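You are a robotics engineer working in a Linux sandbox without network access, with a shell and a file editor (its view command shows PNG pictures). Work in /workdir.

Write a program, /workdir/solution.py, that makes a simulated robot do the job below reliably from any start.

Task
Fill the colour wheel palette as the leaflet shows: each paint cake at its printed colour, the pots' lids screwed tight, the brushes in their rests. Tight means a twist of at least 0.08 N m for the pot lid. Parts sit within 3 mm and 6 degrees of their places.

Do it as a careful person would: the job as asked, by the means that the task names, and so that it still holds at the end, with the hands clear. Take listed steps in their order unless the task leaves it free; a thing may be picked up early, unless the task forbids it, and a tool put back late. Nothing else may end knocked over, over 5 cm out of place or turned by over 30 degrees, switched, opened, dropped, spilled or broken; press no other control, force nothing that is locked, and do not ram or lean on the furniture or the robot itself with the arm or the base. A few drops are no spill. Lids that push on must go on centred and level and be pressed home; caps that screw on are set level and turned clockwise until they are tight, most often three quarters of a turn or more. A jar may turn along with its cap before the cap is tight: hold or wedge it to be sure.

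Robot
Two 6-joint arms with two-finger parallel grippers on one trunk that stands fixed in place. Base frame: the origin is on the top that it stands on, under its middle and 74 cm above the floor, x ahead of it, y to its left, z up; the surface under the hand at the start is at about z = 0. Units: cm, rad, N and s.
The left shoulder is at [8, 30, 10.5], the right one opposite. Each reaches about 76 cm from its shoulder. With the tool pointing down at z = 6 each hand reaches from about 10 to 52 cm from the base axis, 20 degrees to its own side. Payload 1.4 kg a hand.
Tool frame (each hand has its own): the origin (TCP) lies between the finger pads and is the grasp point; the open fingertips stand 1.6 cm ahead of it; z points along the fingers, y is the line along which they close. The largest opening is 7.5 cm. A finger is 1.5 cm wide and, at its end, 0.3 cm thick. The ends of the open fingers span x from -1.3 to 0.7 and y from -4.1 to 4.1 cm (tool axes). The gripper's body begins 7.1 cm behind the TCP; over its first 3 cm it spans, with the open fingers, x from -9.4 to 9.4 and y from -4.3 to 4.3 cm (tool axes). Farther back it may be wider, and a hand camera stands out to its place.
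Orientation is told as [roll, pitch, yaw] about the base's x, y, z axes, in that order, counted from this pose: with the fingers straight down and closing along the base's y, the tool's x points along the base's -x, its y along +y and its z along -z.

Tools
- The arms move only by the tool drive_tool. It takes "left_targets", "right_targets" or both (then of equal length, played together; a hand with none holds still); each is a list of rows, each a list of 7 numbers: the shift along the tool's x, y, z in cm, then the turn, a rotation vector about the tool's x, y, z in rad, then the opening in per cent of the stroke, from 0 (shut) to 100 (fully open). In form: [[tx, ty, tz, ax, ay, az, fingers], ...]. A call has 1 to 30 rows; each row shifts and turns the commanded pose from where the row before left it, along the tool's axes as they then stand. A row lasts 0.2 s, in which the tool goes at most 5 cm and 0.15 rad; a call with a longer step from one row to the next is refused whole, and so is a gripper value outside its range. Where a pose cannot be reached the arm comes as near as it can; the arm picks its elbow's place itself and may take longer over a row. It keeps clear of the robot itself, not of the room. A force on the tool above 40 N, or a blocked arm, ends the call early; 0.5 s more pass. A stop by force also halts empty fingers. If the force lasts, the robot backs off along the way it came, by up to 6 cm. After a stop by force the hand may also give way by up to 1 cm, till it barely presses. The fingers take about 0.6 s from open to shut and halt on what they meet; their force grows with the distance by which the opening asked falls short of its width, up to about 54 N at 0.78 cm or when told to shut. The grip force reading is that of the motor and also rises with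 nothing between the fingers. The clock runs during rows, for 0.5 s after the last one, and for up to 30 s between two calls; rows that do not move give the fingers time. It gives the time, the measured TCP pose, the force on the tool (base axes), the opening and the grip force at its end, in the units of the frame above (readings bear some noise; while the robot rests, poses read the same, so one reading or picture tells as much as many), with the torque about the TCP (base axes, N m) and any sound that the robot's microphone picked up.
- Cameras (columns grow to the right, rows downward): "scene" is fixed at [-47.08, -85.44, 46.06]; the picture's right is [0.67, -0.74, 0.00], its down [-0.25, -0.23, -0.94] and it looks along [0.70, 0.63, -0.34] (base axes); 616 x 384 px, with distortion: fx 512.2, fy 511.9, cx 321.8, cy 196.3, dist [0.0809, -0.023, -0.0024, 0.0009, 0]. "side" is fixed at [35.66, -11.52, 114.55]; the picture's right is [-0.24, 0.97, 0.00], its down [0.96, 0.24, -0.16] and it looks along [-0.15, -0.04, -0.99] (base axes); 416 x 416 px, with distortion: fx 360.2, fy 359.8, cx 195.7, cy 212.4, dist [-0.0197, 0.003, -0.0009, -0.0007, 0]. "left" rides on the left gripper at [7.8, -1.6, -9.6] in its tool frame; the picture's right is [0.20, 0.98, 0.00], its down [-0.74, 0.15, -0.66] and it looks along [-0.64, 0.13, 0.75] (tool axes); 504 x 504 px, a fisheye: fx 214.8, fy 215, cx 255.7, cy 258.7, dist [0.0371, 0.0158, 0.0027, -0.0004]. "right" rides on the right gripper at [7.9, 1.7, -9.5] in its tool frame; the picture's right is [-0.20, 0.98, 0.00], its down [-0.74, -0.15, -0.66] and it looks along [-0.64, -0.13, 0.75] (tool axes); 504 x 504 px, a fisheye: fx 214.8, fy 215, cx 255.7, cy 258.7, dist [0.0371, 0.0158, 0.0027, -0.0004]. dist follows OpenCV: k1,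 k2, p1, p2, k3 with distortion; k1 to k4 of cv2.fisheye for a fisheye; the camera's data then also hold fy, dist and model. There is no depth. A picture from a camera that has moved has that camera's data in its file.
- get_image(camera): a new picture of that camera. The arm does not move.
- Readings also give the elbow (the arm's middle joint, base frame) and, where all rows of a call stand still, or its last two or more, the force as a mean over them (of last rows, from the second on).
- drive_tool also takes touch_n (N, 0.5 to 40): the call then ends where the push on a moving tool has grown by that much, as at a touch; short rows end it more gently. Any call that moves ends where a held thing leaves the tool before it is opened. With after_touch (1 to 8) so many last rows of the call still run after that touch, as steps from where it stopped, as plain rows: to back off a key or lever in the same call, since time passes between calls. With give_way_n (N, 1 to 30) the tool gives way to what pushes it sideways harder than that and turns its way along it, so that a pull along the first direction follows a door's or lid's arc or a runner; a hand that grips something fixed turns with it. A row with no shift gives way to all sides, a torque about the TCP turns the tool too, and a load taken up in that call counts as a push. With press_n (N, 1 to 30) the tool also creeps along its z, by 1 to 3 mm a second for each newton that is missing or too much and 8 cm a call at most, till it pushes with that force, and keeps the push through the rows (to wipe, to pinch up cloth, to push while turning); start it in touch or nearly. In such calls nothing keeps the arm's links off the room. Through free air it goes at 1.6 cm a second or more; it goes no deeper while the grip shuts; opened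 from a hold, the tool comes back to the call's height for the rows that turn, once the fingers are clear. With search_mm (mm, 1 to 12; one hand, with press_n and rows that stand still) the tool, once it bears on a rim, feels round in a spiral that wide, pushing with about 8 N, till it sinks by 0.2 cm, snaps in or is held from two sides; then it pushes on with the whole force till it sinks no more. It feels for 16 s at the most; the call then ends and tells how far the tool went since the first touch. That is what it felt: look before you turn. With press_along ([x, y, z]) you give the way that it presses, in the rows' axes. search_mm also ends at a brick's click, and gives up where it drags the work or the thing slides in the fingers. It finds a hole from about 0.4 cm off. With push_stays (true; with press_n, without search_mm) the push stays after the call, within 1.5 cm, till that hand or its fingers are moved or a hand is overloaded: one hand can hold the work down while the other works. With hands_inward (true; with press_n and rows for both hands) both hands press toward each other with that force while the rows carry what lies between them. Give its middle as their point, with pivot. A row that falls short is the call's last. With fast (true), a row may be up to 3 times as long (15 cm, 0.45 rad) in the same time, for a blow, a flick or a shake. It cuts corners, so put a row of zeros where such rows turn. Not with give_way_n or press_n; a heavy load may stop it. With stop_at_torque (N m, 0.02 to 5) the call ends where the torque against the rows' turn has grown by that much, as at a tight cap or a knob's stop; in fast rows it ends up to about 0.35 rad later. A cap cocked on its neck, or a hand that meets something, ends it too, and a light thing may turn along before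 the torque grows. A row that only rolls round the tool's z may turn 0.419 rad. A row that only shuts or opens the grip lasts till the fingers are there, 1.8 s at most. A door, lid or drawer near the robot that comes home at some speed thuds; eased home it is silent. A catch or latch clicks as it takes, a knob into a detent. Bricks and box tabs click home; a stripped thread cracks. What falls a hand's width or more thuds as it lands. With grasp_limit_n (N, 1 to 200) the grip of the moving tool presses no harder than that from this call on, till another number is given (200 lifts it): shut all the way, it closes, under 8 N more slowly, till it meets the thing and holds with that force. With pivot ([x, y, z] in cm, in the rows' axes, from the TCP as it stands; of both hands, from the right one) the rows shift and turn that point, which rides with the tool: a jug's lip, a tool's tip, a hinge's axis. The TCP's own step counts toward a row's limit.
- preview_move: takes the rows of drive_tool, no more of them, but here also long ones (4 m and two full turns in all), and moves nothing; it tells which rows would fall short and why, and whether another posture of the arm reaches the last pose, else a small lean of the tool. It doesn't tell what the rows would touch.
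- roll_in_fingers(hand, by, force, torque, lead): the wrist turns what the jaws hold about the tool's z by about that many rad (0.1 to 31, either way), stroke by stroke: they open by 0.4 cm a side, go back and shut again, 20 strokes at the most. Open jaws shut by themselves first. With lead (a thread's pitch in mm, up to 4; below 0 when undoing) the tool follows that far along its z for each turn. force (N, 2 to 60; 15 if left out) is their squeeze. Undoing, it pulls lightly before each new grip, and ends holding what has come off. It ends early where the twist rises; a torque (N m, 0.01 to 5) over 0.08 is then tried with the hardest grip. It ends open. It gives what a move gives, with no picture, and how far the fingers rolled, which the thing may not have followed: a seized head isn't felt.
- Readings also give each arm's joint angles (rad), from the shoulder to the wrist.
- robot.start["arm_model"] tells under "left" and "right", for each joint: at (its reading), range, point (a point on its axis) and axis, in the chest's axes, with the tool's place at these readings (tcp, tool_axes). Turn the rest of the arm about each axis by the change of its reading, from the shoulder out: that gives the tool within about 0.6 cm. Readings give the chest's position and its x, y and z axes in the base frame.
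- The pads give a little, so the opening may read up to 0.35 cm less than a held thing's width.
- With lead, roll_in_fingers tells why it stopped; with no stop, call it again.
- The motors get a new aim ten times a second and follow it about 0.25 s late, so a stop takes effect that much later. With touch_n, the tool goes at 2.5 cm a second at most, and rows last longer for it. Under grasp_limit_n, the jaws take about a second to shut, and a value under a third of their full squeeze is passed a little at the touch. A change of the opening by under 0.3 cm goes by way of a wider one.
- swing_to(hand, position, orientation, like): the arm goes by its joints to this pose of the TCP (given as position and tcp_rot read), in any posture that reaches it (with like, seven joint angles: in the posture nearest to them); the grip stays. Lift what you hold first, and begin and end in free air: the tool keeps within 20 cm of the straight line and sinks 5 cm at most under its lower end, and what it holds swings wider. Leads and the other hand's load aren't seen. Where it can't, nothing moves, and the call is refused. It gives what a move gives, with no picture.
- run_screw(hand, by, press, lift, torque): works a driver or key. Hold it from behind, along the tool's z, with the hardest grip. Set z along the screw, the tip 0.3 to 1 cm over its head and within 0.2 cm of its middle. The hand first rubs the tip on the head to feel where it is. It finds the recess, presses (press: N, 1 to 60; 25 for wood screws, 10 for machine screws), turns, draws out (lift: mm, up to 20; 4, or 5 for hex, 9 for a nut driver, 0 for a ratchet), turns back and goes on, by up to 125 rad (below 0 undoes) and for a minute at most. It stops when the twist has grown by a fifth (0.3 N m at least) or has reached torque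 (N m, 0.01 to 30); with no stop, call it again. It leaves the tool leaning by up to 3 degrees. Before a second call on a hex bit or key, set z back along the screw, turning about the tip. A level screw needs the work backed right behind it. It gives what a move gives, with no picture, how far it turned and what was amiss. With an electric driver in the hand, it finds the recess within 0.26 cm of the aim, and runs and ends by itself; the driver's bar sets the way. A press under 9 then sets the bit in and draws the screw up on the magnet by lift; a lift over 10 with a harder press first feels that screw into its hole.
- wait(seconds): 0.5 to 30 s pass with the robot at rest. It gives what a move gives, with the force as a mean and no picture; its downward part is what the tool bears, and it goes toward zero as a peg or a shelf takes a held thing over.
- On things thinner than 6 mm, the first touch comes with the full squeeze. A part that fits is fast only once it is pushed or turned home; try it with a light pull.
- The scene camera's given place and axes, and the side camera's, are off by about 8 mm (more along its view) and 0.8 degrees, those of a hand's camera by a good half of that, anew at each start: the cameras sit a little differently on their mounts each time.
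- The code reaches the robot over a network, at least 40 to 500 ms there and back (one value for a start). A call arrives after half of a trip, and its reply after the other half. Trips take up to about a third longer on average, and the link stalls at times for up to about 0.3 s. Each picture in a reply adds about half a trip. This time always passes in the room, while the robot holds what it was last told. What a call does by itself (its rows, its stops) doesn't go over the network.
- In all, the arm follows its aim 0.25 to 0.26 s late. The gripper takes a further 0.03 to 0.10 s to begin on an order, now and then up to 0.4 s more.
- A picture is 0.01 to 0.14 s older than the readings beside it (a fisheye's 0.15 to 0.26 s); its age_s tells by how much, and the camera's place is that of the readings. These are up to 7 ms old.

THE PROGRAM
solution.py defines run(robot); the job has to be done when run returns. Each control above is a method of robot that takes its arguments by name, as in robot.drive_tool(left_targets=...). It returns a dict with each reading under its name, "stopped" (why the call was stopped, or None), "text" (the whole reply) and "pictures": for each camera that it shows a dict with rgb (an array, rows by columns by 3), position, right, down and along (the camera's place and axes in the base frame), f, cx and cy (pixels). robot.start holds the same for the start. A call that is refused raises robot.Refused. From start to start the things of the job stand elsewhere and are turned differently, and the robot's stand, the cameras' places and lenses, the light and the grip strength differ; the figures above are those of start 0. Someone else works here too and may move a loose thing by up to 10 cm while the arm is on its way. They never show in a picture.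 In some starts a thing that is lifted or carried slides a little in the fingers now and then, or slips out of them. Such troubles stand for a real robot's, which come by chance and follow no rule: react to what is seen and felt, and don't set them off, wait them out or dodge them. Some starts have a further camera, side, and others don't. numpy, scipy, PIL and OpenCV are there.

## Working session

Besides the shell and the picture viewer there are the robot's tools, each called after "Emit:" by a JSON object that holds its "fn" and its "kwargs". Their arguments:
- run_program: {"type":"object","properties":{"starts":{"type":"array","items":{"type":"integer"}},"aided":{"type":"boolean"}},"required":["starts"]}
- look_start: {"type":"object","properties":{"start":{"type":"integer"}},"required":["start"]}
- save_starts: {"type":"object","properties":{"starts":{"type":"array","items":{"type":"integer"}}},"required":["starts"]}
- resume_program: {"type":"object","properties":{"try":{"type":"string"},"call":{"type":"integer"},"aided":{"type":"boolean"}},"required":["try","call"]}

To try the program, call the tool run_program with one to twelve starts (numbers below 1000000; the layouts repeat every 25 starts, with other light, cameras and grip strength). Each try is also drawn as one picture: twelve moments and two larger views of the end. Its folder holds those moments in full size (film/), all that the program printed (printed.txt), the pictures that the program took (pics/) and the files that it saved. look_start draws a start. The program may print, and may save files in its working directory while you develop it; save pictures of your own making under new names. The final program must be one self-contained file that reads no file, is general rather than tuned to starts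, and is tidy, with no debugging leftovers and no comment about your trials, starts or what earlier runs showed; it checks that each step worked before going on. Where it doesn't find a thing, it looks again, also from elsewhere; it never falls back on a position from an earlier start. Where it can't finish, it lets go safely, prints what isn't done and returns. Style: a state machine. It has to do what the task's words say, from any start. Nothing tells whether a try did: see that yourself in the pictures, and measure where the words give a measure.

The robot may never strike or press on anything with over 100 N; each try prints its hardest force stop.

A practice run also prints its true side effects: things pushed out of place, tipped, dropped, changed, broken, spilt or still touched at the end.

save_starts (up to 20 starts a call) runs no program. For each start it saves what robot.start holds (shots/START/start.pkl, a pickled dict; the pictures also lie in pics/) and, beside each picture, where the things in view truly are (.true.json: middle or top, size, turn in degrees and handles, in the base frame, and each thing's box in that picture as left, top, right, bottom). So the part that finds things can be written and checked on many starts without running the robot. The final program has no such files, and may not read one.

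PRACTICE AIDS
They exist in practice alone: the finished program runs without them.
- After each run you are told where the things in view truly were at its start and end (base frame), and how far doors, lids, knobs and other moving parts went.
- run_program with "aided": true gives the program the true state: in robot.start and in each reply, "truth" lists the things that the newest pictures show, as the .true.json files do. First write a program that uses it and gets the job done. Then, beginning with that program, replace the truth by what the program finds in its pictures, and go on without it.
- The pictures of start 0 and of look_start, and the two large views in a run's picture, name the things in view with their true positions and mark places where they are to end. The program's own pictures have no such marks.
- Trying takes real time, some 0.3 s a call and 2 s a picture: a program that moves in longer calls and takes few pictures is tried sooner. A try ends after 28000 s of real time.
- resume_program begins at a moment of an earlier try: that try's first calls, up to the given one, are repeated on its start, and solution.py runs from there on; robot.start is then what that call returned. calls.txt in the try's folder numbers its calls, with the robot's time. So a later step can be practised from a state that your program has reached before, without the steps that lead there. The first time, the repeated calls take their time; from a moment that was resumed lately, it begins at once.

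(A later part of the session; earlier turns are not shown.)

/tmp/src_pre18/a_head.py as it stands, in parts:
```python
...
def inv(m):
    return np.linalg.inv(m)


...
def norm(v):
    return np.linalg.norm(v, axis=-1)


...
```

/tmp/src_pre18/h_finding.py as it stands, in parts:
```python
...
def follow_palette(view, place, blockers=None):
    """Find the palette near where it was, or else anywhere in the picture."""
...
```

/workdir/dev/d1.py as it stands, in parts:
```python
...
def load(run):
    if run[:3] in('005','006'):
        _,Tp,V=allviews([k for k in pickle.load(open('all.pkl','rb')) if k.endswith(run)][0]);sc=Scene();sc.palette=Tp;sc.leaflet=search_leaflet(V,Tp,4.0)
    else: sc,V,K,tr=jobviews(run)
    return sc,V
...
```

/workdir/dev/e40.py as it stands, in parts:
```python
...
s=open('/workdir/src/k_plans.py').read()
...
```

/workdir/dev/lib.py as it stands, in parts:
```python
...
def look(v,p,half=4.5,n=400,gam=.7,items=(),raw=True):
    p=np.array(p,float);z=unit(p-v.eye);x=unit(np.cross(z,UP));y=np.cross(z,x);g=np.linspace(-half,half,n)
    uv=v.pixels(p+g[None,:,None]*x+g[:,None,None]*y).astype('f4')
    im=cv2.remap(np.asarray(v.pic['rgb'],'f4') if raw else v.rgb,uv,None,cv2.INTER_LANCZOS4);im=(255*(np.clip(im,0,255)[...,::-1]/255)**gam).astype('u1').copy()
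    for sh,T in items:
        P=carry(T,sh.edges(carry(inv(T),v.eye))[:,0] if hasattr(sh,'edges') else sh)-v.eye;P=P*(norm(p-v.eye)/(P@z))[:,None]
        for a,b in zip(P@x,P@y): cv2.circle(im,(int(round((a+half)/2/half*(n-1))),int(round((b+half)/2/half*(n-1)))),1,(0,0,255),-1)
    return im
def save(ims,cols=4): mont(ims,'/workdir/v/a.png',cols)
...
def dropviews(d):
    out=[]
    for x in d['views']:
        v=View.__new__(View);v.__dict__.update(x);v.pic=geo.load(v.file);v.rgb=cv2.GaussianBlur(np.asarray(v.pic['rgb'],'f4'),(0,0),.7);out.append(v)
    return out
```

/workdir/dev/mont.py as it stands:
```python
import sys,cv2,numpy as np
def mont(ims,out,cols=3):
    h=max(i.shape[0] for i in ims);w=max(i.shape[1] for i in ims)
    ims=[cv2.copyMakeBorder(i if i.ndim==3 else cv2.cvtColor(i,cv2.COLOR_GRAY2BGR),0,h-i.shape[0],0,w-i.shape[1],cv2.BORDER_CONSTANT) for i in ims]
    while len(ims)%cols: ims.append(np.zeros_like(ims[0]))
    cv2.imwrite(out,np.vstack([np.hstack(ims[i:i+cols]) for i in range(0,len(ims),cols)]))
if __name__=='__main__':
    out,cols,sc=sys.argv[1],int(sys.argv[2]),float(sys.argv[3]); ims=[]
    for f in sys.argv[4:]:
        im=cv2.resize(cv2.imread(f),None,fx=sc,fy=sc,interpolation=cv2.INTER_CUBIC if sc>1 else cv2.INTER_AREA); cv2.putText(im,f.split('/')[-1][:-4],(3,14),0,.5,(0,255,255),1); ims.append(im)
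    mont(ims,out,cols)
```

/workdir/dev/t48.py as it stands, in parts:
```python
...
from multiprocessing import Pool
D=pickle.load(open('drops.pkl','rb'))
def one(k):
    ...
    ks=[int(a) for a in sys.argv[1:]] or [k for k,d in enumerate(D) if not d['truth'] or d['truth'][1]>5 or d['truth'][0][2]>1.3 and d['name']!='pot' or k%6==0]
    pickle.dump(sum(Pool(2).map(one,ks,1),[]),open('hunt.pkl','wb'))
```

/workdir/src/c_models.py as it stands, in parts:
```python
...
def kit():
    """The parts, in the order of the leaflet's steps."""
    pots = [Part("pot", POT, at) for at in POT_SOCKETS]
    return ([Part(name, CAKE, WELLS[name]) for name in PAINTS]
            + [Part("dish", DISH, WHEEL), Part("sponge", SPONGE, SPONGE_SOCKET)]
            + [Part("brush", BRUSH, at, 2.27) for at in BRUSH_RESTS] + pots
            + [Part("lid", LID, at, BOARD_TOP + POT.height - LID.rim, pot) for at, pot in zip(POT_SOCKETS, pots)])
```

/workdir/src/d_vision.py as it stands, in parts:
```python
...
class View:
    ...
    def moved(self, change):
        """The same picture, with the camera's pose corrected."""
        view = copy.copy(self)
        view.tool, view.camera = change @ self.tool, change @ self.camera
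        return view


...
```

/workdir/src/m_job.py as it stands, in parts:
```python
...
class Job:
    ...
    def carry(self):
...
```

```bash
cd /workdir; cat dev/hooks.py; cat dev/drops.py; cat dev/lib.py; cat dev/mock.py
```

```text
import pickle as _pk, time as _tm, traceback as _tb, copy as _cp
class Logged:
    def __init__(s,r): s._r=r; s.log=[]; s.start=r.start; s.Refused=r.Refused; s.n=0; s.t=0; s.log.append(('start',{},s._cl(r.start)))
    def _cl(s,r): return {k:(v if k!='pictures' else {c:{a:b for a,b in p.items() if a!='rgb'} for c,p in v.items()}) for k,v in r.items()}
    def __getattr__(s,n):
        f=getattr(s._r,n)
        def g(**kw):
            t=_tm.time(); r=f(**kw); s.n+=1; s.t=r.get('time_s',s.t); s.log.append((n,kw,s._cl(r)|{'real':_tm.time()-t,'at':t,'n':s.n})); return r
        return g
def _snap(job):
    def pl(x):
        if isinstance(x,Kind): return ('kind',[k for k in 'CAKE DISH SPONGE BRUSH POT LID'.split() if globals()[k] is x][0])
        if isinstance(x,Arm): return ('arm',x.side)
        return x
    ob=lambda o:None if o is None else {k:(_cp.deepcopy(pl(v)) if k!='under' else None) for k,v in o.__dict__.items()}
    sc=job.scene
    return dict(palette=sc.palette,leaflet=sc.leaflet,stand=sc.stand,cleared=list(sc.cleared),parts=[ob(p) for p in sc.parts],spots=[ob(s) for s in sc.spots],
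        arms={s:{k:_cp.deepcopy(pl(v)) for k,v in a.__dict__.items() if k not in('robot','nominal','linkage') and not callable(v)}|dict(lens=a.linkage.lens,errors=a.linkage.errors) for s,a in job.arms.items()},
        arm=job.arm.side,part=None if job.part is None else sc.parts.index(job.part),spot=ob(job.spot),spot_i=sc.spots.index(job.spot) if job.spot in sc.spots else None,move=ob(job.move),local=job.palette,taken=job.taken,misses=job.misses,looks=job.looks,
        points=job.points if _snap.first else None,unseen=None if job.unseen is None else job.unseen.astype('f2'))
_snap.first=True
_STATES='find_palette calibrate find_leaflet take_stock search choose_part reach grasp carry align insert release set_down check screw recover finish rethink inspect regain_palette'.split()+['drag']
def run(robot):
    robot=Logged(robot);job=Job(robot);t=_tm.time();tr=open('trace.txt','w')
    def T(*a): print(robot.n,round(robot.t),*a,file=tr,flush=True)
    globals()['_T']=T
    np.set_printoptions(precision=3,suppress=True,linewidth=200)
    for name in _STATES:
        def wrap(name=name,f=getattr(job,name)):
            robot.log.append(('state',dict(name=name,n=robot.n,snap=_snap(job)),None));_snap.first=job.points is None
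            T(name,job.part and job.part.name,job.arm.side)
            try: r=f()
            except Exception as e: T('   !!',repr(e));raise
            if name=='choose_part' and r==job.reach and isinstance(job.move,Drag): T('   drag',job.part.name,job.move.arm.side,round(job.move.cost,1),job.move.shift,job.move.tool[:3,2],job.spot.middle)
            elif name=='choose_part' and r==job.reach: T('   plan',job.part.name,job.move.arm.side,'final',job.move.final,'cost',round(job.move.cost,1),'pitch',round(math.degrees(math.asin((flat(0,0,0,-job.move.way)@job.move.grip)[0,2]))),job.spot.middle)
            if name=='grasp': T('   opening',job.arm.opening,between(inv(job.move.grip),job.arm.hold))
            return r
        setattr(job,name,wrap)
    look=Arm.look
    def lk(arm):
        v=look(arm);robot.log.append(('view',dict(side=arm.side,joints=arm.joints,opening=arm.opening,hold=_cp.deepcopy(arm.hold) if arm.kind else None,n=robot.n),None));return v
    Arm.look=lk
    drive=Arm.drive
    def dr(arm,rows,**k):
        q0=arm.joints
        try: return drive(arm,rows,**k)
        finally: robot.log.append(('note',dict(side=arm.side,q0=q0,q=arm.joints,aim=arm.aim,sense=arm.sense,leads=arm.leads.copy(),n=robot.n),None))
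    Arm.drive=dr
    settle=Arm.settle
    def st(arm,goal,point,*a,**k):
        b=between(goal,arm.tool@point);n=robot.n;settle(arm,goal,point,*a,**k);T('   settle',b[:3],'->',between(goal,arm.tool@point),robot.n-n)
    Arm.settle=st
    tl=job.turn_lid
    def turn_lid(*a):
        r=tl(*a);T('   turned',round(r,1),job.arm.twist);return r
    job.turn_lid=turn_lid
    sl,sp,ex=job.see_load,job.see_palette,job.examine
    def see_load(view):
        h=job.taken;r=sl(view);T('   load',r,between(h,job.arm.hold));return r
    def see_palette(view,*a):
        p=job.scene.palette;r=sp(view,*a);T('   palette',None if r is None else between(p,r),'' if job.arm.kind is None or r is None else between(r@job.part.seat@job.move.turn,view.tool@job.arm.hold));return r
    def examine(part):
        r=ex(part);T('   verdict',part.name,'%.2f %.2f'%(r[0].share,r[0].merit),r[2],r[1] and ('%.2f'%r[1].merit,between(part.seat,r[1].place)));return r
    job.see_load,job.see_palette,job.examine=see_load,see_palette,examine
    try:
        if '_prepare' in globals(): _prepare(job)
        job.run()
    except Exception: _tb.print_exc()
    finally:
        _pk.dump(robot.log,open('log.pkl','wb'))
        print('real',round(_tm.time()-t),'cpu',round(_tm.process_time()),'calls',robot.n,'pics',sum(n=='get_image' for n,_,_ in robot.log))


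_MORE=['drag']
def _prepare(job):
    "dev only: do only some parts, or let parts fall on the way and take pictures of them"
    tr=[t for t in job.robot.start.get('truth',[]) if 'palette' in t['name']]
    here=lambda c: tr and norm(np.subtract(tr[0]['centre'][:2],c))<.3
    for c,names in _ONLY:
        if here(c):
            for p in job.scene.parts:
                if p.name not in names: p.setbacks=99
            job.inspections=9;return
    if not any(map(here,_DROP)): return
    rng=np.random.default_rng(int(abs(tr[0]['centre'][0]*10+tr[0]['centre'][1]*70)));carry0=job.carry;job.inspections=9
    for p in job.scene.parts: p.under=None
    for k in rng.permutation(12)[:5]: job.scene.parts[k].setbacks=99
    job.scene.parts[14].setbacks=job.scene.parts[16].setbacks=99
    def dropping():
        arm,part=job.arm,job.part;kind=arm.kind
        if kind is CAKE or kind is BRUSH:
            def dr(rows,**kw):
                del arm.drive;n=min(len(rows)-1,int(rng.uniform(6,26)));arm.open_to(arm.width+1.2);arm.kind=None
                arm.drive(rows[:n]);arm.drive(arm.still(2))
            arm.drive=dr
            try: carry0()
            except Setback: pass
            arm.__dict__.pop('drive',None)
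        else:
            T0=arm.tool
            for _ in range(200):
                q=arm.linkage.joints(shifted(T0,(rng.normal(0,2),rng.normal(0,2),rng.uniform(3,8)))@pose(rotation=about(1,rng.choice([-1,1])*rng.uniform(.7,1.5))))
                if arm.linkage.room(q)>.1 and arm.body().clearance(q,job.obstacles(arm))>1.5: break
            try: job.go(q)
            except Setback: pass
        arm.spread(arm.width+2.0)
        arm.kind=None;arm.aim,arm.adrift=arm.joints,True;arm.rise(2.0);at=arm.tool[:3,3]*(1,1,0)+UP;eyes=[];part.setbacks=99
        job.robot.log.append(('state',dict(name='dropped',n=job.robot.n,snap=_snap(job)),None));_T('dropped',part.name,at,arm.tool[2,3])
        for k in range(3):
            v=job.look_at(at+outline(*[(9,6,3)[k]]*3,3.)[0],eyes);eyes.append(v.eye)
            t=[t for n,kw,r in job.robot.log[-30:] if n=='get_image' for t in r.get('truth',[]) if t['name'].startswith(dict(dish='mixing',pot='water').get(part.name,part.name))]
            if t:
                t=min(t,key=lambda t:norm(np.array(t['centre'])-at));at=np.array(t['centre'])
        if t: _T('   lies',t['centre'],t['tilt'])
        job.scene.spots.append(Spot(kind,flat(*at)@flat(0,0,-.6),np.array([5.,5,5]),.05,True))
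        return job.choose_part
    job.carry=dropping
import sys,glob,pickle,json,time; sys.path.insert(0,'/workdir/dev')
for _f in sorted(glob.glob('/workdir/src/[a-z]_*.py')): exec(compile(open(_f).read(),_f,'exec'))
import geo
from mont import mont
from xlib import rpy
np.set_printoptions(linewidth=200,suppress=True,precision=3)
def draw(v,items,box=None,s=2,gam=.8):
    x0,y0,x1,y1=box or (0,0,504,340)
    im=cv2.resize((255*(np.clip(v.rgb,0,255)[max(y0,0):y1,max(x0,0):x1,::-1]/255)**gam).astype('u1'),None,fx=s,fy=s,interpolation=cv2.INTER_CUBIC)
    for sh,T in items:
        P=carry(T,sh.edges(carry(inv(T),v.eye))[:,0])
        for u in v.pixels(P): cv2.circle(im,tuple(((u-[max(x0,0),max(y0,0)]+.5)*s-.5).round().astype(int).tolist()),1 if s>=2 else 0,(0,0,255),-1)
    return im
def around(v,p,r=45):
    u=v.pixels(np.array(p,float)).astype(int); return (u[0]-r,u[1]-r,u[0]+r,u[1]+r)
def rawviews(run):
    L=pickle.load(open(run+'/log.pkl','rb'));fs=[f for f in sorted(glob.glob(run+'/pics/*.png')) if '/000_' not in f];out=[];last=L[0][2];K={s:Linkage(s) for s in SIDES}
    for n,kw,r in L:
        if n in('drive_tool','wait','roll_in_fingers'): last=r
        if n=='get_image':
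            p=geo.load(fs[len(out)]);s=kw['camera']
            v=View(p,s,K[s],K[s].joints(reading_pose(last,s)),last[s+'_opening']);v.read=last;v.pic=p;v.file=fs[len(out)];out.append(v)
    return L[0][2],out,K
def allviews(run):
    tr,Tp,L=pickle.load(open('/workdir/dev/all.pkl','rb'))[run];out=[]
    for d in L: v=View.__new__(View);v.__dict__.update(d);out.append(v)
    return tr,Tp,out
def look(v,p,half=4.5,n=400,gam=.7,items=(),raw=True):
    p=np.array(p,float);z=unit(p-v.eye);x=unit(np.cross(z,UP));y=np.cross(z,x);g=np.linspace(-half,half,n)
    uv=v.pixels(p+g[None,:,None]*x+g[:,None,None]*y).astype('f4')
    im=cv2.remap(np.asarray(v.pic['rgb'],'f4') if raw else v.rgb,uv,None,cv2.INTER_LANCZOS4);im=(255*(np.clip(im,0,255)[...,::-1]/255)**gam).astype('u1').copy()
    for sh,T in items:
        P=carry(T,sh.edges(carry(inv(T),v.eye))[:,0] if hasattr(sh,'edges') else sh)-v.eye;P=P*(norm(p-v.eye)/(P@z))[:,None]
        for a,b in zip(P@x,P@y): cv2.circle(im,(int(round((a+half)/2/half*(n-1))),int(round((b+half)/2/half*(n-1)))),1,(0,0,255),-1)
    return im
def save(ims,cols=4): mont(ims,'/workdir/v/a.png',cols)
def ortho(v,T,x0,x1,y0,y1,z,s=40,gam=.7,grid=1):
    a,b=np.meshgrid(np.arange(x0,x1,1/s),np.arange(y1,y0,-1/s));P=carry(T,np.stack([a,b,a*0+z],-1))
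    im=cv2.remap(np.asarray(v.pic['rgb'],'f4'),v.pixels(P).astype('f4'),None,cv2.INTER_LANCZOS4);im=(255*(np.clip(im,0,255)[...,::-1]/255)**gam).astype('u1').copy()
    if grid:
        for x in range(math.ceil(x0),math.ceil(x1),grid):
            cv2.putText(im,str(x),(int((x-x0)*s)-6,12),0,.4,(0,0,255),1)
            for y in range(math.ceil(y0),math.ceil(y1),grid): cv2.circle(im,(int((x-x0)*s),int((y1-y)*s)),1,(0,0,255),-1)
        for y in range(math.ceil(y0),math.ceil(y1),grid): cv2.putText(im,str(y),(0,int((y1-y)*s)+4),0,.4,(0,0,255),1)
    return im
def jobviews(run):
    run='/workdir/runs/'+run;st,V,K=rawviews(run);J=pickle.load(open(run+'/job.pkl','rb'))
    for s in K: K[s].lens=J['link'][s][0];K[s].set_errors(J['link'][s][1])
    for v in V: v.aim(K[v.side])
    sc=Scene();sc.palette=J['palette'];sc.leaflet=J['leaflet']
    L=pickle.load(open(run+'/log.pkl','rb'));tr={}
    for n,kw,r in L:
        for t in (r or {}).get('truth',[]): tr[t['name'],tuple(t['centre'])]=t
    return sc,V,K,list(tr.values())
class Run:
    """a logged run: views (aimed by the calibration of the next state snapshot), snapshots, notes"""
    def __init__(s,name):
        s.dir=glob.glob('/workdir/runs/'+name+'*')[0];s.L=L=pickle.load(open(s.dir+'/log.pkl','rb'))
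        fs=[f for f in sorted(glob.glob(s.dir+'/pics/*.png'),key=lambda f:int(f.split('/')[-1].split('_')[0])) if '/000_' not in f];s.states=[kw for n,kw,r in L if n=='state'];s.notes=[kw for n,kw,r in L if n=='note']
        s.V=[];st=None;last=None;s.calls={r['n']:(n,kw,r) for n,kw,r in L if r and 'n' in r};s.fs=fs
        for n,kw,r in L:
            if n=='state': st=kw
            if n=='get_image': last=r
            if n=='view': s.V.append(dict(kw,state=st,file=fs[len(s.V)],truth=last.get('truth',[]),t=last.get('time_s')))
        s.byn={v['n']:k for k,v in enumerate(s.V)}
    def link(s,side,snap=None):
        a=(snap or s.states[-1]['snap'])['arms'][side];K=Linkage(side);K.lens=a['lens'];K.set_errors(a['errors']);return K
    def view(s,k):
        d=s.V[k];p=geo.load(d['file']);v=View(p,d['side'],s.link(d['side']),d['joints'],d['opening']);v.pic=p;v.d=d;v.hold=d['hold'];v.snap=d['state']['snap'];return v
    def at(s,n): return s.view(s.byn[n])
    def scene(s,snap):
        sc=Scene();sc.palette,sc.leaflet,sc.stand,sc.cleared=snap['palette'],snap['leaflet'],snap['stand'],list(snap['cleared'])
        for p,d in zip(sc.parts,snap['parts']): p.__dict__.update({k:v for k,v in d.items() if k not in('kind','under')})
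        for d in snap['spots']: o=Spot.__new__(Spot);o.__dict__.update(d);o.kind=globals()[d['kind'][1]];sc.spots.append(o)
        return sc
def after(R,n):
    "the snapshot of the first state that begins after call n"
    return next(s['snap'] for s in R.states if s['n']>=n)
def closeup(R,n,half=5,overlay=True,size=500,slack=None):
    v=R.at(n);sn=v.snap;sc=R.scene(sn);p=sc.parts[sn['part']];items=[]
    f=follow_palette(v,sc.palette,Solids(sc.seated()+([] if v.hold is None else p.kind.shape.solids_at(v.tool@v.hold))));P=f.place if f else sc.palette
    nx=after(R,n)['arms'][v.side]
    T=v.tool@nx['hold'] if v.hold is not None else P@p.seat@sn['move']['turn']
    if v.hold is not None: T=fit_shape(v,p.kind.shape,T,slack or [.2,.2,.2,.03,.03,.03]).place
    if overlay: items=[(PALETTE,P),(p.kind.shape,T)]
    im=look(v,carry(T,p.kind.middle),half,size,items=items);cv2.putText(im,'%d %s'%(n,p.name),(5,18),0,.6,(0,255,255),2);return im
def events(run,pat):
    "call numbers of trace lines that match"
    return [int(l.split()[0]) for l in open(glob.glob('/workdir/runs/'+run+'*')[0]+'/trace.txt') if re.search(pat,l)]
TN=dict(dish='mixing dish',pot='water pot')
def truepal(tr):
    t=next((t for t in tr if 'palette' in t['name']),None)
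    return None if t is None else flat(*t['centre'][:2],0,math.radians(t['yaw']))
def truepart(tr,name,near):
    c=[t for t in tr if t['name']==TN.get(name,name+' paint cake')]
    return min(c,key=lambda t:norm(np.array(t['centre'])-near)) if c else None
def inserts(R):
    "(view index, snapshot at insert, went in?)"
    out=[]
    for a,b in zip(R.states,R.states[1:]):
        if a['name']=='insert': out.append((R.byn[a['n']],a['snap'],b['name']!='recover'))
    return out
def heldpic(R,n,half=3.4,size=380,overlay=True):
    v=R.at(n);sn=after(R,n);sc=R.scene(v.snap);p=sc.parts[v.snap['part']];T=v.tool@sn['arms'][v.side]['hold']
    im=look(v,carry(T,p.kind.middle)-.3*UP,half,size,items=[(p.kind.shape,T),(PALETTE,sn['local'])] if overlay else [])
    cv2.putText(im,'%s %d'%(R.dir[-3:],n),(5,18),0,.6,(0,255,255),2);return im
def reading_pose(reply, side):
    roll, pitch, yaw = reply[side + "_tcp_rot"]
    return pose(reply[side + "_position"], about(2, yaw) @ about(1, pitch) @ about(0, roll) @ TOOL_DOWN)
def rejob(R,n):
    "a Job as it stood at the first state that begins at or after call n"
    import p1
    sn=after(R,n);job=Job(p1.R);job.scene=R.scene(sn)
    for s in job.scene.spots: s.__dict__.setdefault('fumbles',0)
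    for s,a in job.arms.items():
        d=sn['arms'][s];a.linkage=R.link(s,sn);a.__dict__.update({k:v for k,v in d.items() if k not in('lens','errors','kind')});a.kind=d['kind'] and globals()[d['kind'][1]]
    job.arm=job.arms[sn['arm']];return job
def dropviews(d):
    out=[]
    for x in d['views']:
        v=View.__new__(View);v.__dict__.update(x);v.pic=geo.load(v.file);v.rgb=cv2.GaussianBlur(np.asarray(v.pic['rgb'],'f4'),(0,0),.7);out.append(v)
    return out
import lib
from lib import *
import p1,copy,io,contextlib
from multiprocessing import Pool
class Mock:
    class Refused(Exception): pass
    def __init__(s):
        s.start=p1.R.start;s.K={k:Linkage(k) for k in SIDES};s.cmd={k:reading_pose(s.start,k) for k in SIDES};s.q={k:s.K[k].joints(s.cmd[k]) for k in SIDES};s.op={k:7.5 for k in SIDES};s.t=0;s.n=0;s.pics=0;s.rng=np.random.default_rng(0)
    def drive_tool(s,**kw):
        side='left' if 'left_targets' in kw else 'right';rows=kw[side+'_targets'];assert 1<=len(rows)<=30
        for r in rows:
            assert norm(np.array(r[:3]))<=5 and norm(np.array(r[3:6]))<=.15 and np.isfinite(r).all(),r
            s.cmd[side]=nudged(s.cmd[side],np.array(r[:6]));a=s.K[side].joints(s.cmd[side]);assert s.K[side].room(a)>-.01,a
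            d=Arm.FRICTION*.9+Arm.SCATTER*s.rng.normal(size=6)*.8+.002;s.q[side]=np.clip(s.q[side],a-d,a+d)
            s.op[side]=r[6]*.075 if r[6]>0 else getattr(s.job.move,"width",.1)-.1
        s.t+=.2*len(rows)+.75;s.n+=1
        T=s.K[side].tool(s.q[side]);e=Rotation.from_matrix(T[:3,:3]@TOOL_DOWN).as_euler('xyz')
        return {'stopped':None,'text':'',side+'_ft_torque':[0,0,s.tw(rows)],side+'_joint angles':np.insert(s.q[side]*np.where([1,0,0,0,1,1],SIDES[side],1)+(0,0,0,0,math.pi/2,0),2,0).tolist(),side+'_opening':s.op[side],side+'_position':T[:3,3],side+'_tcp_rot':e}
    def swing_to(s,hand,position,orientation,like):
        s.cmd[hand]=pose(position,Rotation.from_euler('xyz',orientation).as_matrix()@TOOL_DOWN);return s.drive_tool(**{hand+'_targets':s.job.arms[hand].still()})
    def preview_move(s,**kw): assert 1<=len(list(kw.values())[0])<=30;return {'text':'ok'}
    def tw(s,rows):
        a=s.job.arm
        if a.kind is LID and a.fingers==0 and norm((a.tool@a.hold-s.job.scene.palette@s.job.part.seat)[:3,3])<.6: s.tot=getattr(s,'tot',0)+sum(r[5] for r in rows)
        elif a.kind is None: s.tot=0
        return .4 if getattr(s,'tot',0)>9.4 else 0
    def get_image(s,camera): s.pics+=1;return s.start
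lib.refit=lambda v,k,p,*a,**kw:Fit(p,1,100)
lib.fit_shape=lambda v,s,p,*a,**kw:Fit(p,1,200)
lib.follow_palette=lambda v,p,*a,**kw:Fit(p,1,200)
lib.fit_seated=lambda v,k,p,*a:Fit(p,1,100)
Scene.observe=lambda *a:None
def one(i):
    j0=p1.mk(i);R=Mock();job=Job(R);R.job=job;job.scene=j0.scene;t=time.time();job.looks=99
    job.find_palette=job.take_stock;o=io.StringIO()
    with contextlib.redirect_stdout(o if __name__=="__main__" else sys.stdout):
        try: job.run()
        except Exception: import traceback;print(traceback.format_exc()[-200:])
    print(i,'cpu',round(time.time()-t),'sim',round(R.t),'calls',R.n,'pics',R.pics,o.getvalue().replace('\n',' | '),flush=True)
if __name__=='__main__':
    Pool(2).map(one,[int(a) for a in sys.argv[1:]],1)
```

```bash
cd /workdir; cat /tmp/bash_jobs.1000/01e67396382b/stdout; cat /tmp/bash_jobs.1000/01e67396382b/rc; sed -n 1,209p src/d_vision.py
```

```text
0 pin180: 0.8>0.7>0.7; 1 red180: 0.8>0.8>0.8 0.8>0.8; 3 pur0P: 0.9>0.4>0.5!55 X0.6 0.5>0.2; 5 bro12P: 0.9>1.1>1.1; 6 whi0P: 0.5>0.4>0.4 0.2>0.1!91; 8 spo: 1.4>1.4>1.4 t0 1.4>1.4>1.4 t0; 11 lid: 1.0>0.9>0.8 t178; 12 lid: 1.0>0.9>0.7 t176 1.0>0.7 t177; 13 pin39: 1.1>1.2>1.2; 16 blu0P: 0.9>0.9>0.9; 18 gre0P: 0.5>0.4>0.3!30 0.4>0.3; 19 bla0P: 0.8>0.9>0.9; 21 spo: 1.3>1.2 t1 1.3>1.2 t1; 23 pot90: 1.4>1.2>1.3 X0.7; 24 lid: 1.0>0.9>1.0 t1; 25 lid: 1.0>0.9>0.9 t2 0.7>0.5 t89; 27 red0P: 1.0>1.0>1.0; 28 yel0P: 1.1>1.0>1.0; 29 tea21P: 0.9>1.0>1.0; 30 blu91P: 1.1>0.9>0.8; 31 gre180: 0.7>0.8>0.7 0.9>0.7!1; 34 spo: 1.3>1.4>1.3 t1; 36 pot180: 1.4>1.3>1.2; 37 lid: 1.1>1.0>1.0 t0 0.6>0.8>0.8 t91; 38 pin0P: 0.9>0.8>0.8; 39 yel0P: 1.1>1.2>1.2; 40 gre91: 0.8>0.7; 42 pur0: 1.1>1.0>1.0; 43 bro180: 0.3>0.5>0.5 0.7>0.6; 46 spo: 1.3>1.2>1.2 t2 1.2>1.2>1.2 t1; 48 pot90: 1.3>1.1>1.1 X1.1>1.0; 49 lid: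 1.4>1.1>1.1 t179 0.4>0.4>0.5 t0; 51 ora0P: 0.9>0.9>0.9; 52 yel0P: 1.1>1.0>1.0; 54 tea0: 1.1>1.0>1.0; 58 spo: 1.3>1.3>1.2 t1; 60 pot90: 0.9>0.9 X0.6; 61 lid: 1.3>1.1>1.0 t176; 62 pin180: 0.8>0.8>0.8 0.8>0.7; 63 yel0P: 1.0>1.1>1.1; 65 blu0P: 0.8>0.8>0.9; 66 pur0: 1.0>1.0>1.1; 67 gre0P: 0.6>0.6>0.5 0.6>0.4; 68 bla180: 0.3>0.7>0.7; 70 spo: 1.2>1.3>1.4 t0; 72 pot0: 1.9>1.7>1.6; 73 lid: 0.8>0.9>0.9 t179 0.6>0.8 t0; 74 red0P: 1.0>1.0>1.0; 75 yel0P: 0.9>1.1; 76 tea180: ; 77 pur0P: 0.9>0.9>1.0; 78 bro91P: 0.7>0.8>0.9; 79 whi0P: 0.6>0.3>0.4 0.5>0.6; 81 spo: 1.4>1.3>1.3 t24; 82 pot: 0.6>0.6 t123; 83 lid: 0.7>0.5>0.5 t177; 84 pin180: 0.8; 85 ora0P: 1.0>1.0>1.0; 86 gre180: 0.8>0.8; 88 gre0P: 0.4>0.3>0.4 X0.6 0.3>0.4; 89 bla180: 0.3!0; 90 dis13P: 0.5>0.6>0.6!151 0.5>0.6; 91 spo: 1.5>1.4>1.4 t14; 93 lid: 0.8>0.8>0.6 t179 0.8>0.7>0.6 t174 0.9>0.8 t179 0.6>0.6 t179; 94 red17P: 1.0>1.1>1.0; 95 yel125P: 0.8>0.6 0.1>0.3; 96 tea0P: 1.0>1.0>1.0; 97 pur91: 1.3; 99 whi0P: 0.5>0.4>0.3 0.4>0.3; 100 dis15P: 1.0>0.8>0.8 0.7>0.7; 101 spo: 1.5>0.9>1.2 t13 1.0>0.6>0.8 t1; 104 lid: 0.6>0.6 t176; 105 red180: 0.7; 106 yel180P: ; 107 tea143: ; 108 pur0P: 0.8>0.9>0.8 0.9>0.8 0.3>0.1!89; 109 bro91: 0.2>0.7>0.8 1.2>1.1; 110 whi0P: 0.3>0.3>0.3 0.3>0.4; 111 dis16: 0.8>0.7>0.7!165 0.5>0.5; 112 spo: 1.5>1.4>1.3 t13 1.4>1.4>1.3 t13; 115 lid: 0.7>0.6>0.6 t177 0.6>0.5>0.6 t22 0.6>0.6 t177
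17.181505076428678
0

# ------------------------------------------------------------------ pictures

class View:
    """A picture of a hand's camera, with the poses of the camera and the tool."""

    def __init__(self, picture, side, linkage, joints, opening):
        self.side, self.joints, self.opening = side, joints, opening
        self.aim(linkage)
        self.focal = np.array([picture["f"], picture["fy"]], float)
        self.middle = np.array([picture["cx"], picture["cy"]], float)
        self.dist = np.asarray(picture["dist"], float)
        self.rgb = cv2.GaussianBlur(np.asarray(picture["rgb"], np.float32), (0, 0), 0.7)

    def aim(self, linkage):
        self.tool = linkage.tool(self.joints)
        self.camera = self.tool @ linkage.mount

    @property
    def eye(self):
        return self.camera[:3, 3]

    def pixels(self, points):
        local = (points - self.eye) @ self.camera[:3, :3]
        off = np.hypot(local[..., 0], local[..., 1]) + 1e-9
        angle = np.minimum(np.arctan2(off, local[..., 2]), 1.6)
        bent = angle * np.polyval(np.r_[self.dist[::-1], 1.0], angle ** 2)
        return self.middle + self.focal * local[..., :2] * (bent / off)[..., None]

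    def colours(self, pixels):
        listed = np.asarray(pixels, np.float32).reshape(-1, 2)
        padded = np.resize(listed, (math.ceil(len(listed) / 512) or 1, 512, 2))
        found = cv2.remap(self.rgb, padded, None, cv2.INTER_CUBIC)
        return np.maximum(found.reshape(-1, 3)[:len(listed)], 0).reshape(pixels.shape[:-1] + (3,))

    def shows(self, points, margin=0.15):
        """Which points lie in the picture and, unless no margin is given, not behind the hand."""
        framed, into_tool = in_frame(self.camera, points), inv(self.tool)
        if margin is None:
            return framed
        return framed & past_hand(carry(into_tool, self.eye), carry(into_tool, points), self.opening, margin)

    def moved(self, change):
        """The same picture, with the camera's pose corrected."""
        view = copy.copy(self)
        view.tool, view.camera = change @ self.tool, change @ self.camera
        return view


def in_frame(camera, points):
    return unit(points - camera[:3, 3]) @ camera[:3, 2] > math.cos(1.05)


def past_hand(eye, points, opening, margin):
    """Which points the hand leaves in sight; all is given in the tool's frame."""
    rays, inner = points - eye, opening / 2 - margin
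    shown = np.ones(points.shape[:-1], bool)
    for axis, level in ((0, FINGER_FRONT + margin), (1, inner), (1, -inner)):
        share = (level - eye[axis]) / np.where(rays[..., axis] == 0, 1e-9, rays[..., axis])
        x, y, z = np.moveaxis(eye + rays * share[..., None], -1, 0)
        finger = ((x < FINGER_FRONT + margin + 0.01) & (z < FINGER_END + margin)
                  & (x > np.interp(z, *FINGER_BACK) - margin) & (abs(y) > inner - 0.01)
                  & (abs(y) < inner + np.interp(z, *FINGER_THICK) + 2 * margin))
        body = (axis == 0) & (z < -4.0) & (abs(y) < 8.5)
        shown &= ~((finger | body) & (share > 0) & (share < 1))
    return shown


class Fit:
    """A pose found in a picture, with the share and number of its edges that the picture bears out.

    merit also tells how strong and how near these edges are, and how likely the pose was.
    """

    def __init__(self, place, share=0.0, count=0.0, merit=0.0):
        self.place, self.share, self.count, self.merit = place, share, count, merit

    @property
    def evidence(self):
        """What speaks for the pose less what speaks against it, to compare poses that show other edges."""
        shown = self.count / (self.share + 1e-6)
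        return self.merit * (shown + 5) - 0.33 * shown


def best_of(fits):
    return max(fits, key=lambda fit: fit.merit)


def edge_lines(view, place, rows):
    """Where model edges lie in a picture: pixels, inward normals, and how well the picture can show each."""
    points = carry(place, rows[:, 0])
    pixels = view.pixels(points)
    along, inward = [view.pixels(carry(place, rows[:, 0] + 0.02 * rows[:, k])) - pixels for k in (1, 2)]
    normal = unit(along)[..., ::-1] * (1, -1)
    width = (inward * normal).sum(-1) / 0.02
    weight = np.minimum(abs(width) / 2.0, 1.0) ** 2 * (1 - 0.6 * rows[:, 3, 2])
    return pixels, normal * np.sign(width)[..., None], weight


def edge_candidates(view, pixels, normal, looks, reach):
    """Steps in colour across each model edge: their distances, and how much they are like that edge."""
    sign, inside, outside = looks.T[..., None]
    offsets = np.arange(-reach - 3, reach + 3.1, 0.5)
    line = pixels[:, None] + offsets[:, None] * normal[:, None]
    colour = sum(view.colours(line + s * normal[:, None, ::-1] * (1, -1)) for s in (-1.2, 0, 1.2)) / 3
    change = colour[:, 5:-3] - colour[:, 3:-5]
    lighter = change.mean(2)
    tint = 1.2 * inside * norm(change - lighter[..., None])
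    step = np.hypot(lighter, tint)
    fitting = np.where(lighter * sign >= 0, 1.0, np.clip(3 * tint / (step + 1e-6) - 0.8, 0.15, 1.0) * inside)
    before, here, after = step[:, :-2], step[:, 1:-1], step[:, 2:]
    contrast = here / (colour[:, 5:-5].mean(2) / 2 + colour.mean((1, 2))[:, None] / 2 + 20) * (1.7 - 0.7 * (inside - outside))
    peak = (here > before) & (here >= after) & (contrast > 0.02)
    distance = offsets[5:-5] + 0.25 * (before - after) / np.minimum(before - 2 * here + after, -1e-6)
    strength = peak * np.minimum(contrast / 0.11, 1.0) * fitting[:, 1:-1]
    if inside.any():
        own = unit(np.median(colour[inside[:, 0] > 0, -4:], axis=(0, 1)) + 10)
        alike = np.exp(-(norm(unit(colour + 10) - own) / 0.2) ** 2)
        strength *= (0.25 + 0.75 * alike[:, 9:-1]) ** inside * alike[:, 1:-9] ** (2 * outside)
    return np.where(peak, distance, 0.0), strength


def edge_evidence(view, shape, place, blockers, reach, margin):
    """For each edge in sight: how its pixel moves with the pose, its weight, and the steps in colour near it."""
    rows = shape.edges(carry(inv(place), view.eye))
    points = carry(place, rows[:, 0])
    shown = view.shows(points, margin)
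    if blockers is not None:
        shown &= ~blockers.hide(view.eye, points)
    if shown.sum() < 10:
        return None
    rows, points = rows[shown], points[shown]
    pixels, normal, weight = edge_lines(view, place, rows)
    slope = np.stack([((view.pixels(points + 0.01 * axis) - pixels) * normal).sum(1) / 0.01
                      for axis in place[:3, :3].T], 1)
    return (np.c_[slope, np.cross(rows[:, 0], slope)], weight,
            *edge_candidates(view, pixels, normal, rows[:, 3], math.ceil(reach)))


def fit_shape(views, shape, start, slack, blockers=None, reach=6.0, prior=None, margin=0.15):
    """Move a shape from its start till its edges lie on those of one or more pictures.

    slack tells how far it may well be off the prior pose, along and about its own axes.
    """
    prior = start if prior is None else prior
    stiffness = np.diag(1.0 / np.square(slack))
    place, scales = start, [reach * 0.6 ** k for k in range(6) if reach * 0.6 ** k > 2.2] + [2.0, 2.0]
    for scale in scales:
        evidence = [edge_evidence(view, shape, place, blockers, scale, margin) for view in np.atleast_1d(views)]
        if not any(evidence):
            return Fit(start)
        jacobian, weight, distance, strength = map(np.concatenate, zip(*filter(None, evidence)))
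        astray, step = between(prior, place), np.zeros(6)
        for width in scale * np.array([0.7, 0.55, 0.45, 0.4]):
            left = distance - (jacobian @ step)[:, None]
            liking = strength * np.exp(-0.5 * (left / width) ** 2)
            best = liking.argmax(1), np.arange(len(left))
            left, liking = left.T[best], liking.T[best]
            weighted = jacobian.T * liking * weight / width ** 2
            hessian = weighted @ jacobian + stiffness
            step += np.linalg.solve(hessian, weighted @ left - stiffness @ (astray + step))
        place = nudged(place, step)
    good = weight @ ((abs(left) < 0.9) & (liking > 0.05))
    unlikely = np.square(between(prior, place) / slack).sum()
    return Fit(place, good / (weight.sum() + 1e-6), good, (weight @ liking - 0.3 * unlikely) / (weight.sum() + 5))


def edge_steps(view, shape, starts, blockers=None, margin=0.15):
    """For many like poses: the step in colour across each edge, how well it shows, and its pixel."""
    middle = starts[len(starts) // 2]
    rows = shape.edges(carry(inv(middle), view.eye))
    if blockers is not None:
        rows = rows[~blockers.hide(view.eye, carry(middle, rows[:, 0]))]
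    rows = rows[::max(1, len(rows) // 200)]
    pixels, normal, weight = edge_lines(view, starts, rows)
    inside, outside = view.colours(pixels + 1.3 * normal), view.colours(pixels - 1.3 * normal)
    change = (inside - outside) / ((inside + outside).mean(-1, keepdims=True) / 2 + 20)
    step = np.clip(np.where(rows[:, 3, 1], norm(change) / 2, change.mean(-1)) / 0.15, -0.5, 1)
    return step, weight * view.shows(carry(starts, rows[:, 0]), margin), pixels


def likeliest(views, shape, starts, blockers=None, keep=3, margin=0.15):
    """Of many like poses, those few that lay a shape's edges on the strongest steps in colour."""
    steps = [edge_steps(view, shape, starts, blockers, margin) for view in np.atleast_1d(views)]
    step, shown, pixels = [np.concatenate(part, 1) for part in zip(*steps)]
    score = (step * shown).sum(1) / (shown.sum(1) + 0.2 * shown.shape[1] + 1)
    chosen = []
    for k in np.argsort(-score):
        if all(norm(pixels[k] - pixels[j]).sum() > 3 * shown.shape[1] for j in chosen):
            chosen.append(k)
            if len(chosen) == keep:
                break
    return starts[chosen]


def best_fit(views, shape, starts, slack, blockers=None, reach=6.0, keep=3, prior=None, margin=0.15):
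    return best_of(fit_shape(views, shape, start, slack, blockers, reach, prior, margin)
                   for start in likeliest(views, shape, starts, blockers, keep, margin))


def spread_round(place, **ranges):
    """Poses on a grid about a pose: x, y, z, yaw and so on, each as (farthest, step) in its axes."""
    axes = []
    for name in ("x", "y", "z", "roll", "pitch", "yaw"):
        farthest, step = ranges.get(name, (0, 1))
        axes.append(step * np.arange(-round(farthest / step), round(farthest / step) + 1))
    grid = np.array(list(itertools.product(*axes)), float)
    return place @ pose(grid[:, :3], turn(grid[:, 3:]))
```

```bash
cd /workdir/dev; cat > t50.py <<'E'
from lib import *
D=pickle.load(open('drops.pkl','rb'));H=pickle.load(open('hunt.pkl','rb'));ims=[]
for k in map(int,sys.argv[1:]):
    d=D[k];kind=next(p.kind for p in kit() if p.name==d['name']);V=dropviews(d)
    S=sorted([s for j,s,t in H if j==k],key=lambda s:-s[-1][1])
    c=d['truth'][0] if d['truth'] else carry(S[0][-1][2],kind.middle)
    for j,v in enumerate(V):
        f=follow_palette(v,d['palette'])
        if f and norm(f.place[:3,3]-d['palette'][:3,3])<4: v=v.moved(d['palette']@inv(f.place))
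        it=[(kind.shape,s[2]) for s in (S[0] if S else []) if s[0]==j]
        im=look(v,c,5,230,items=it);cv2.putText(im,'%d %s'%(k,d['name']),(3,14),0,.5,(0,255,255),1);ims.append(im)
save(ims,6)
E
python t50.py 18 67 88 3 6 79 76 106 107 89
```

```text
(no output)
```

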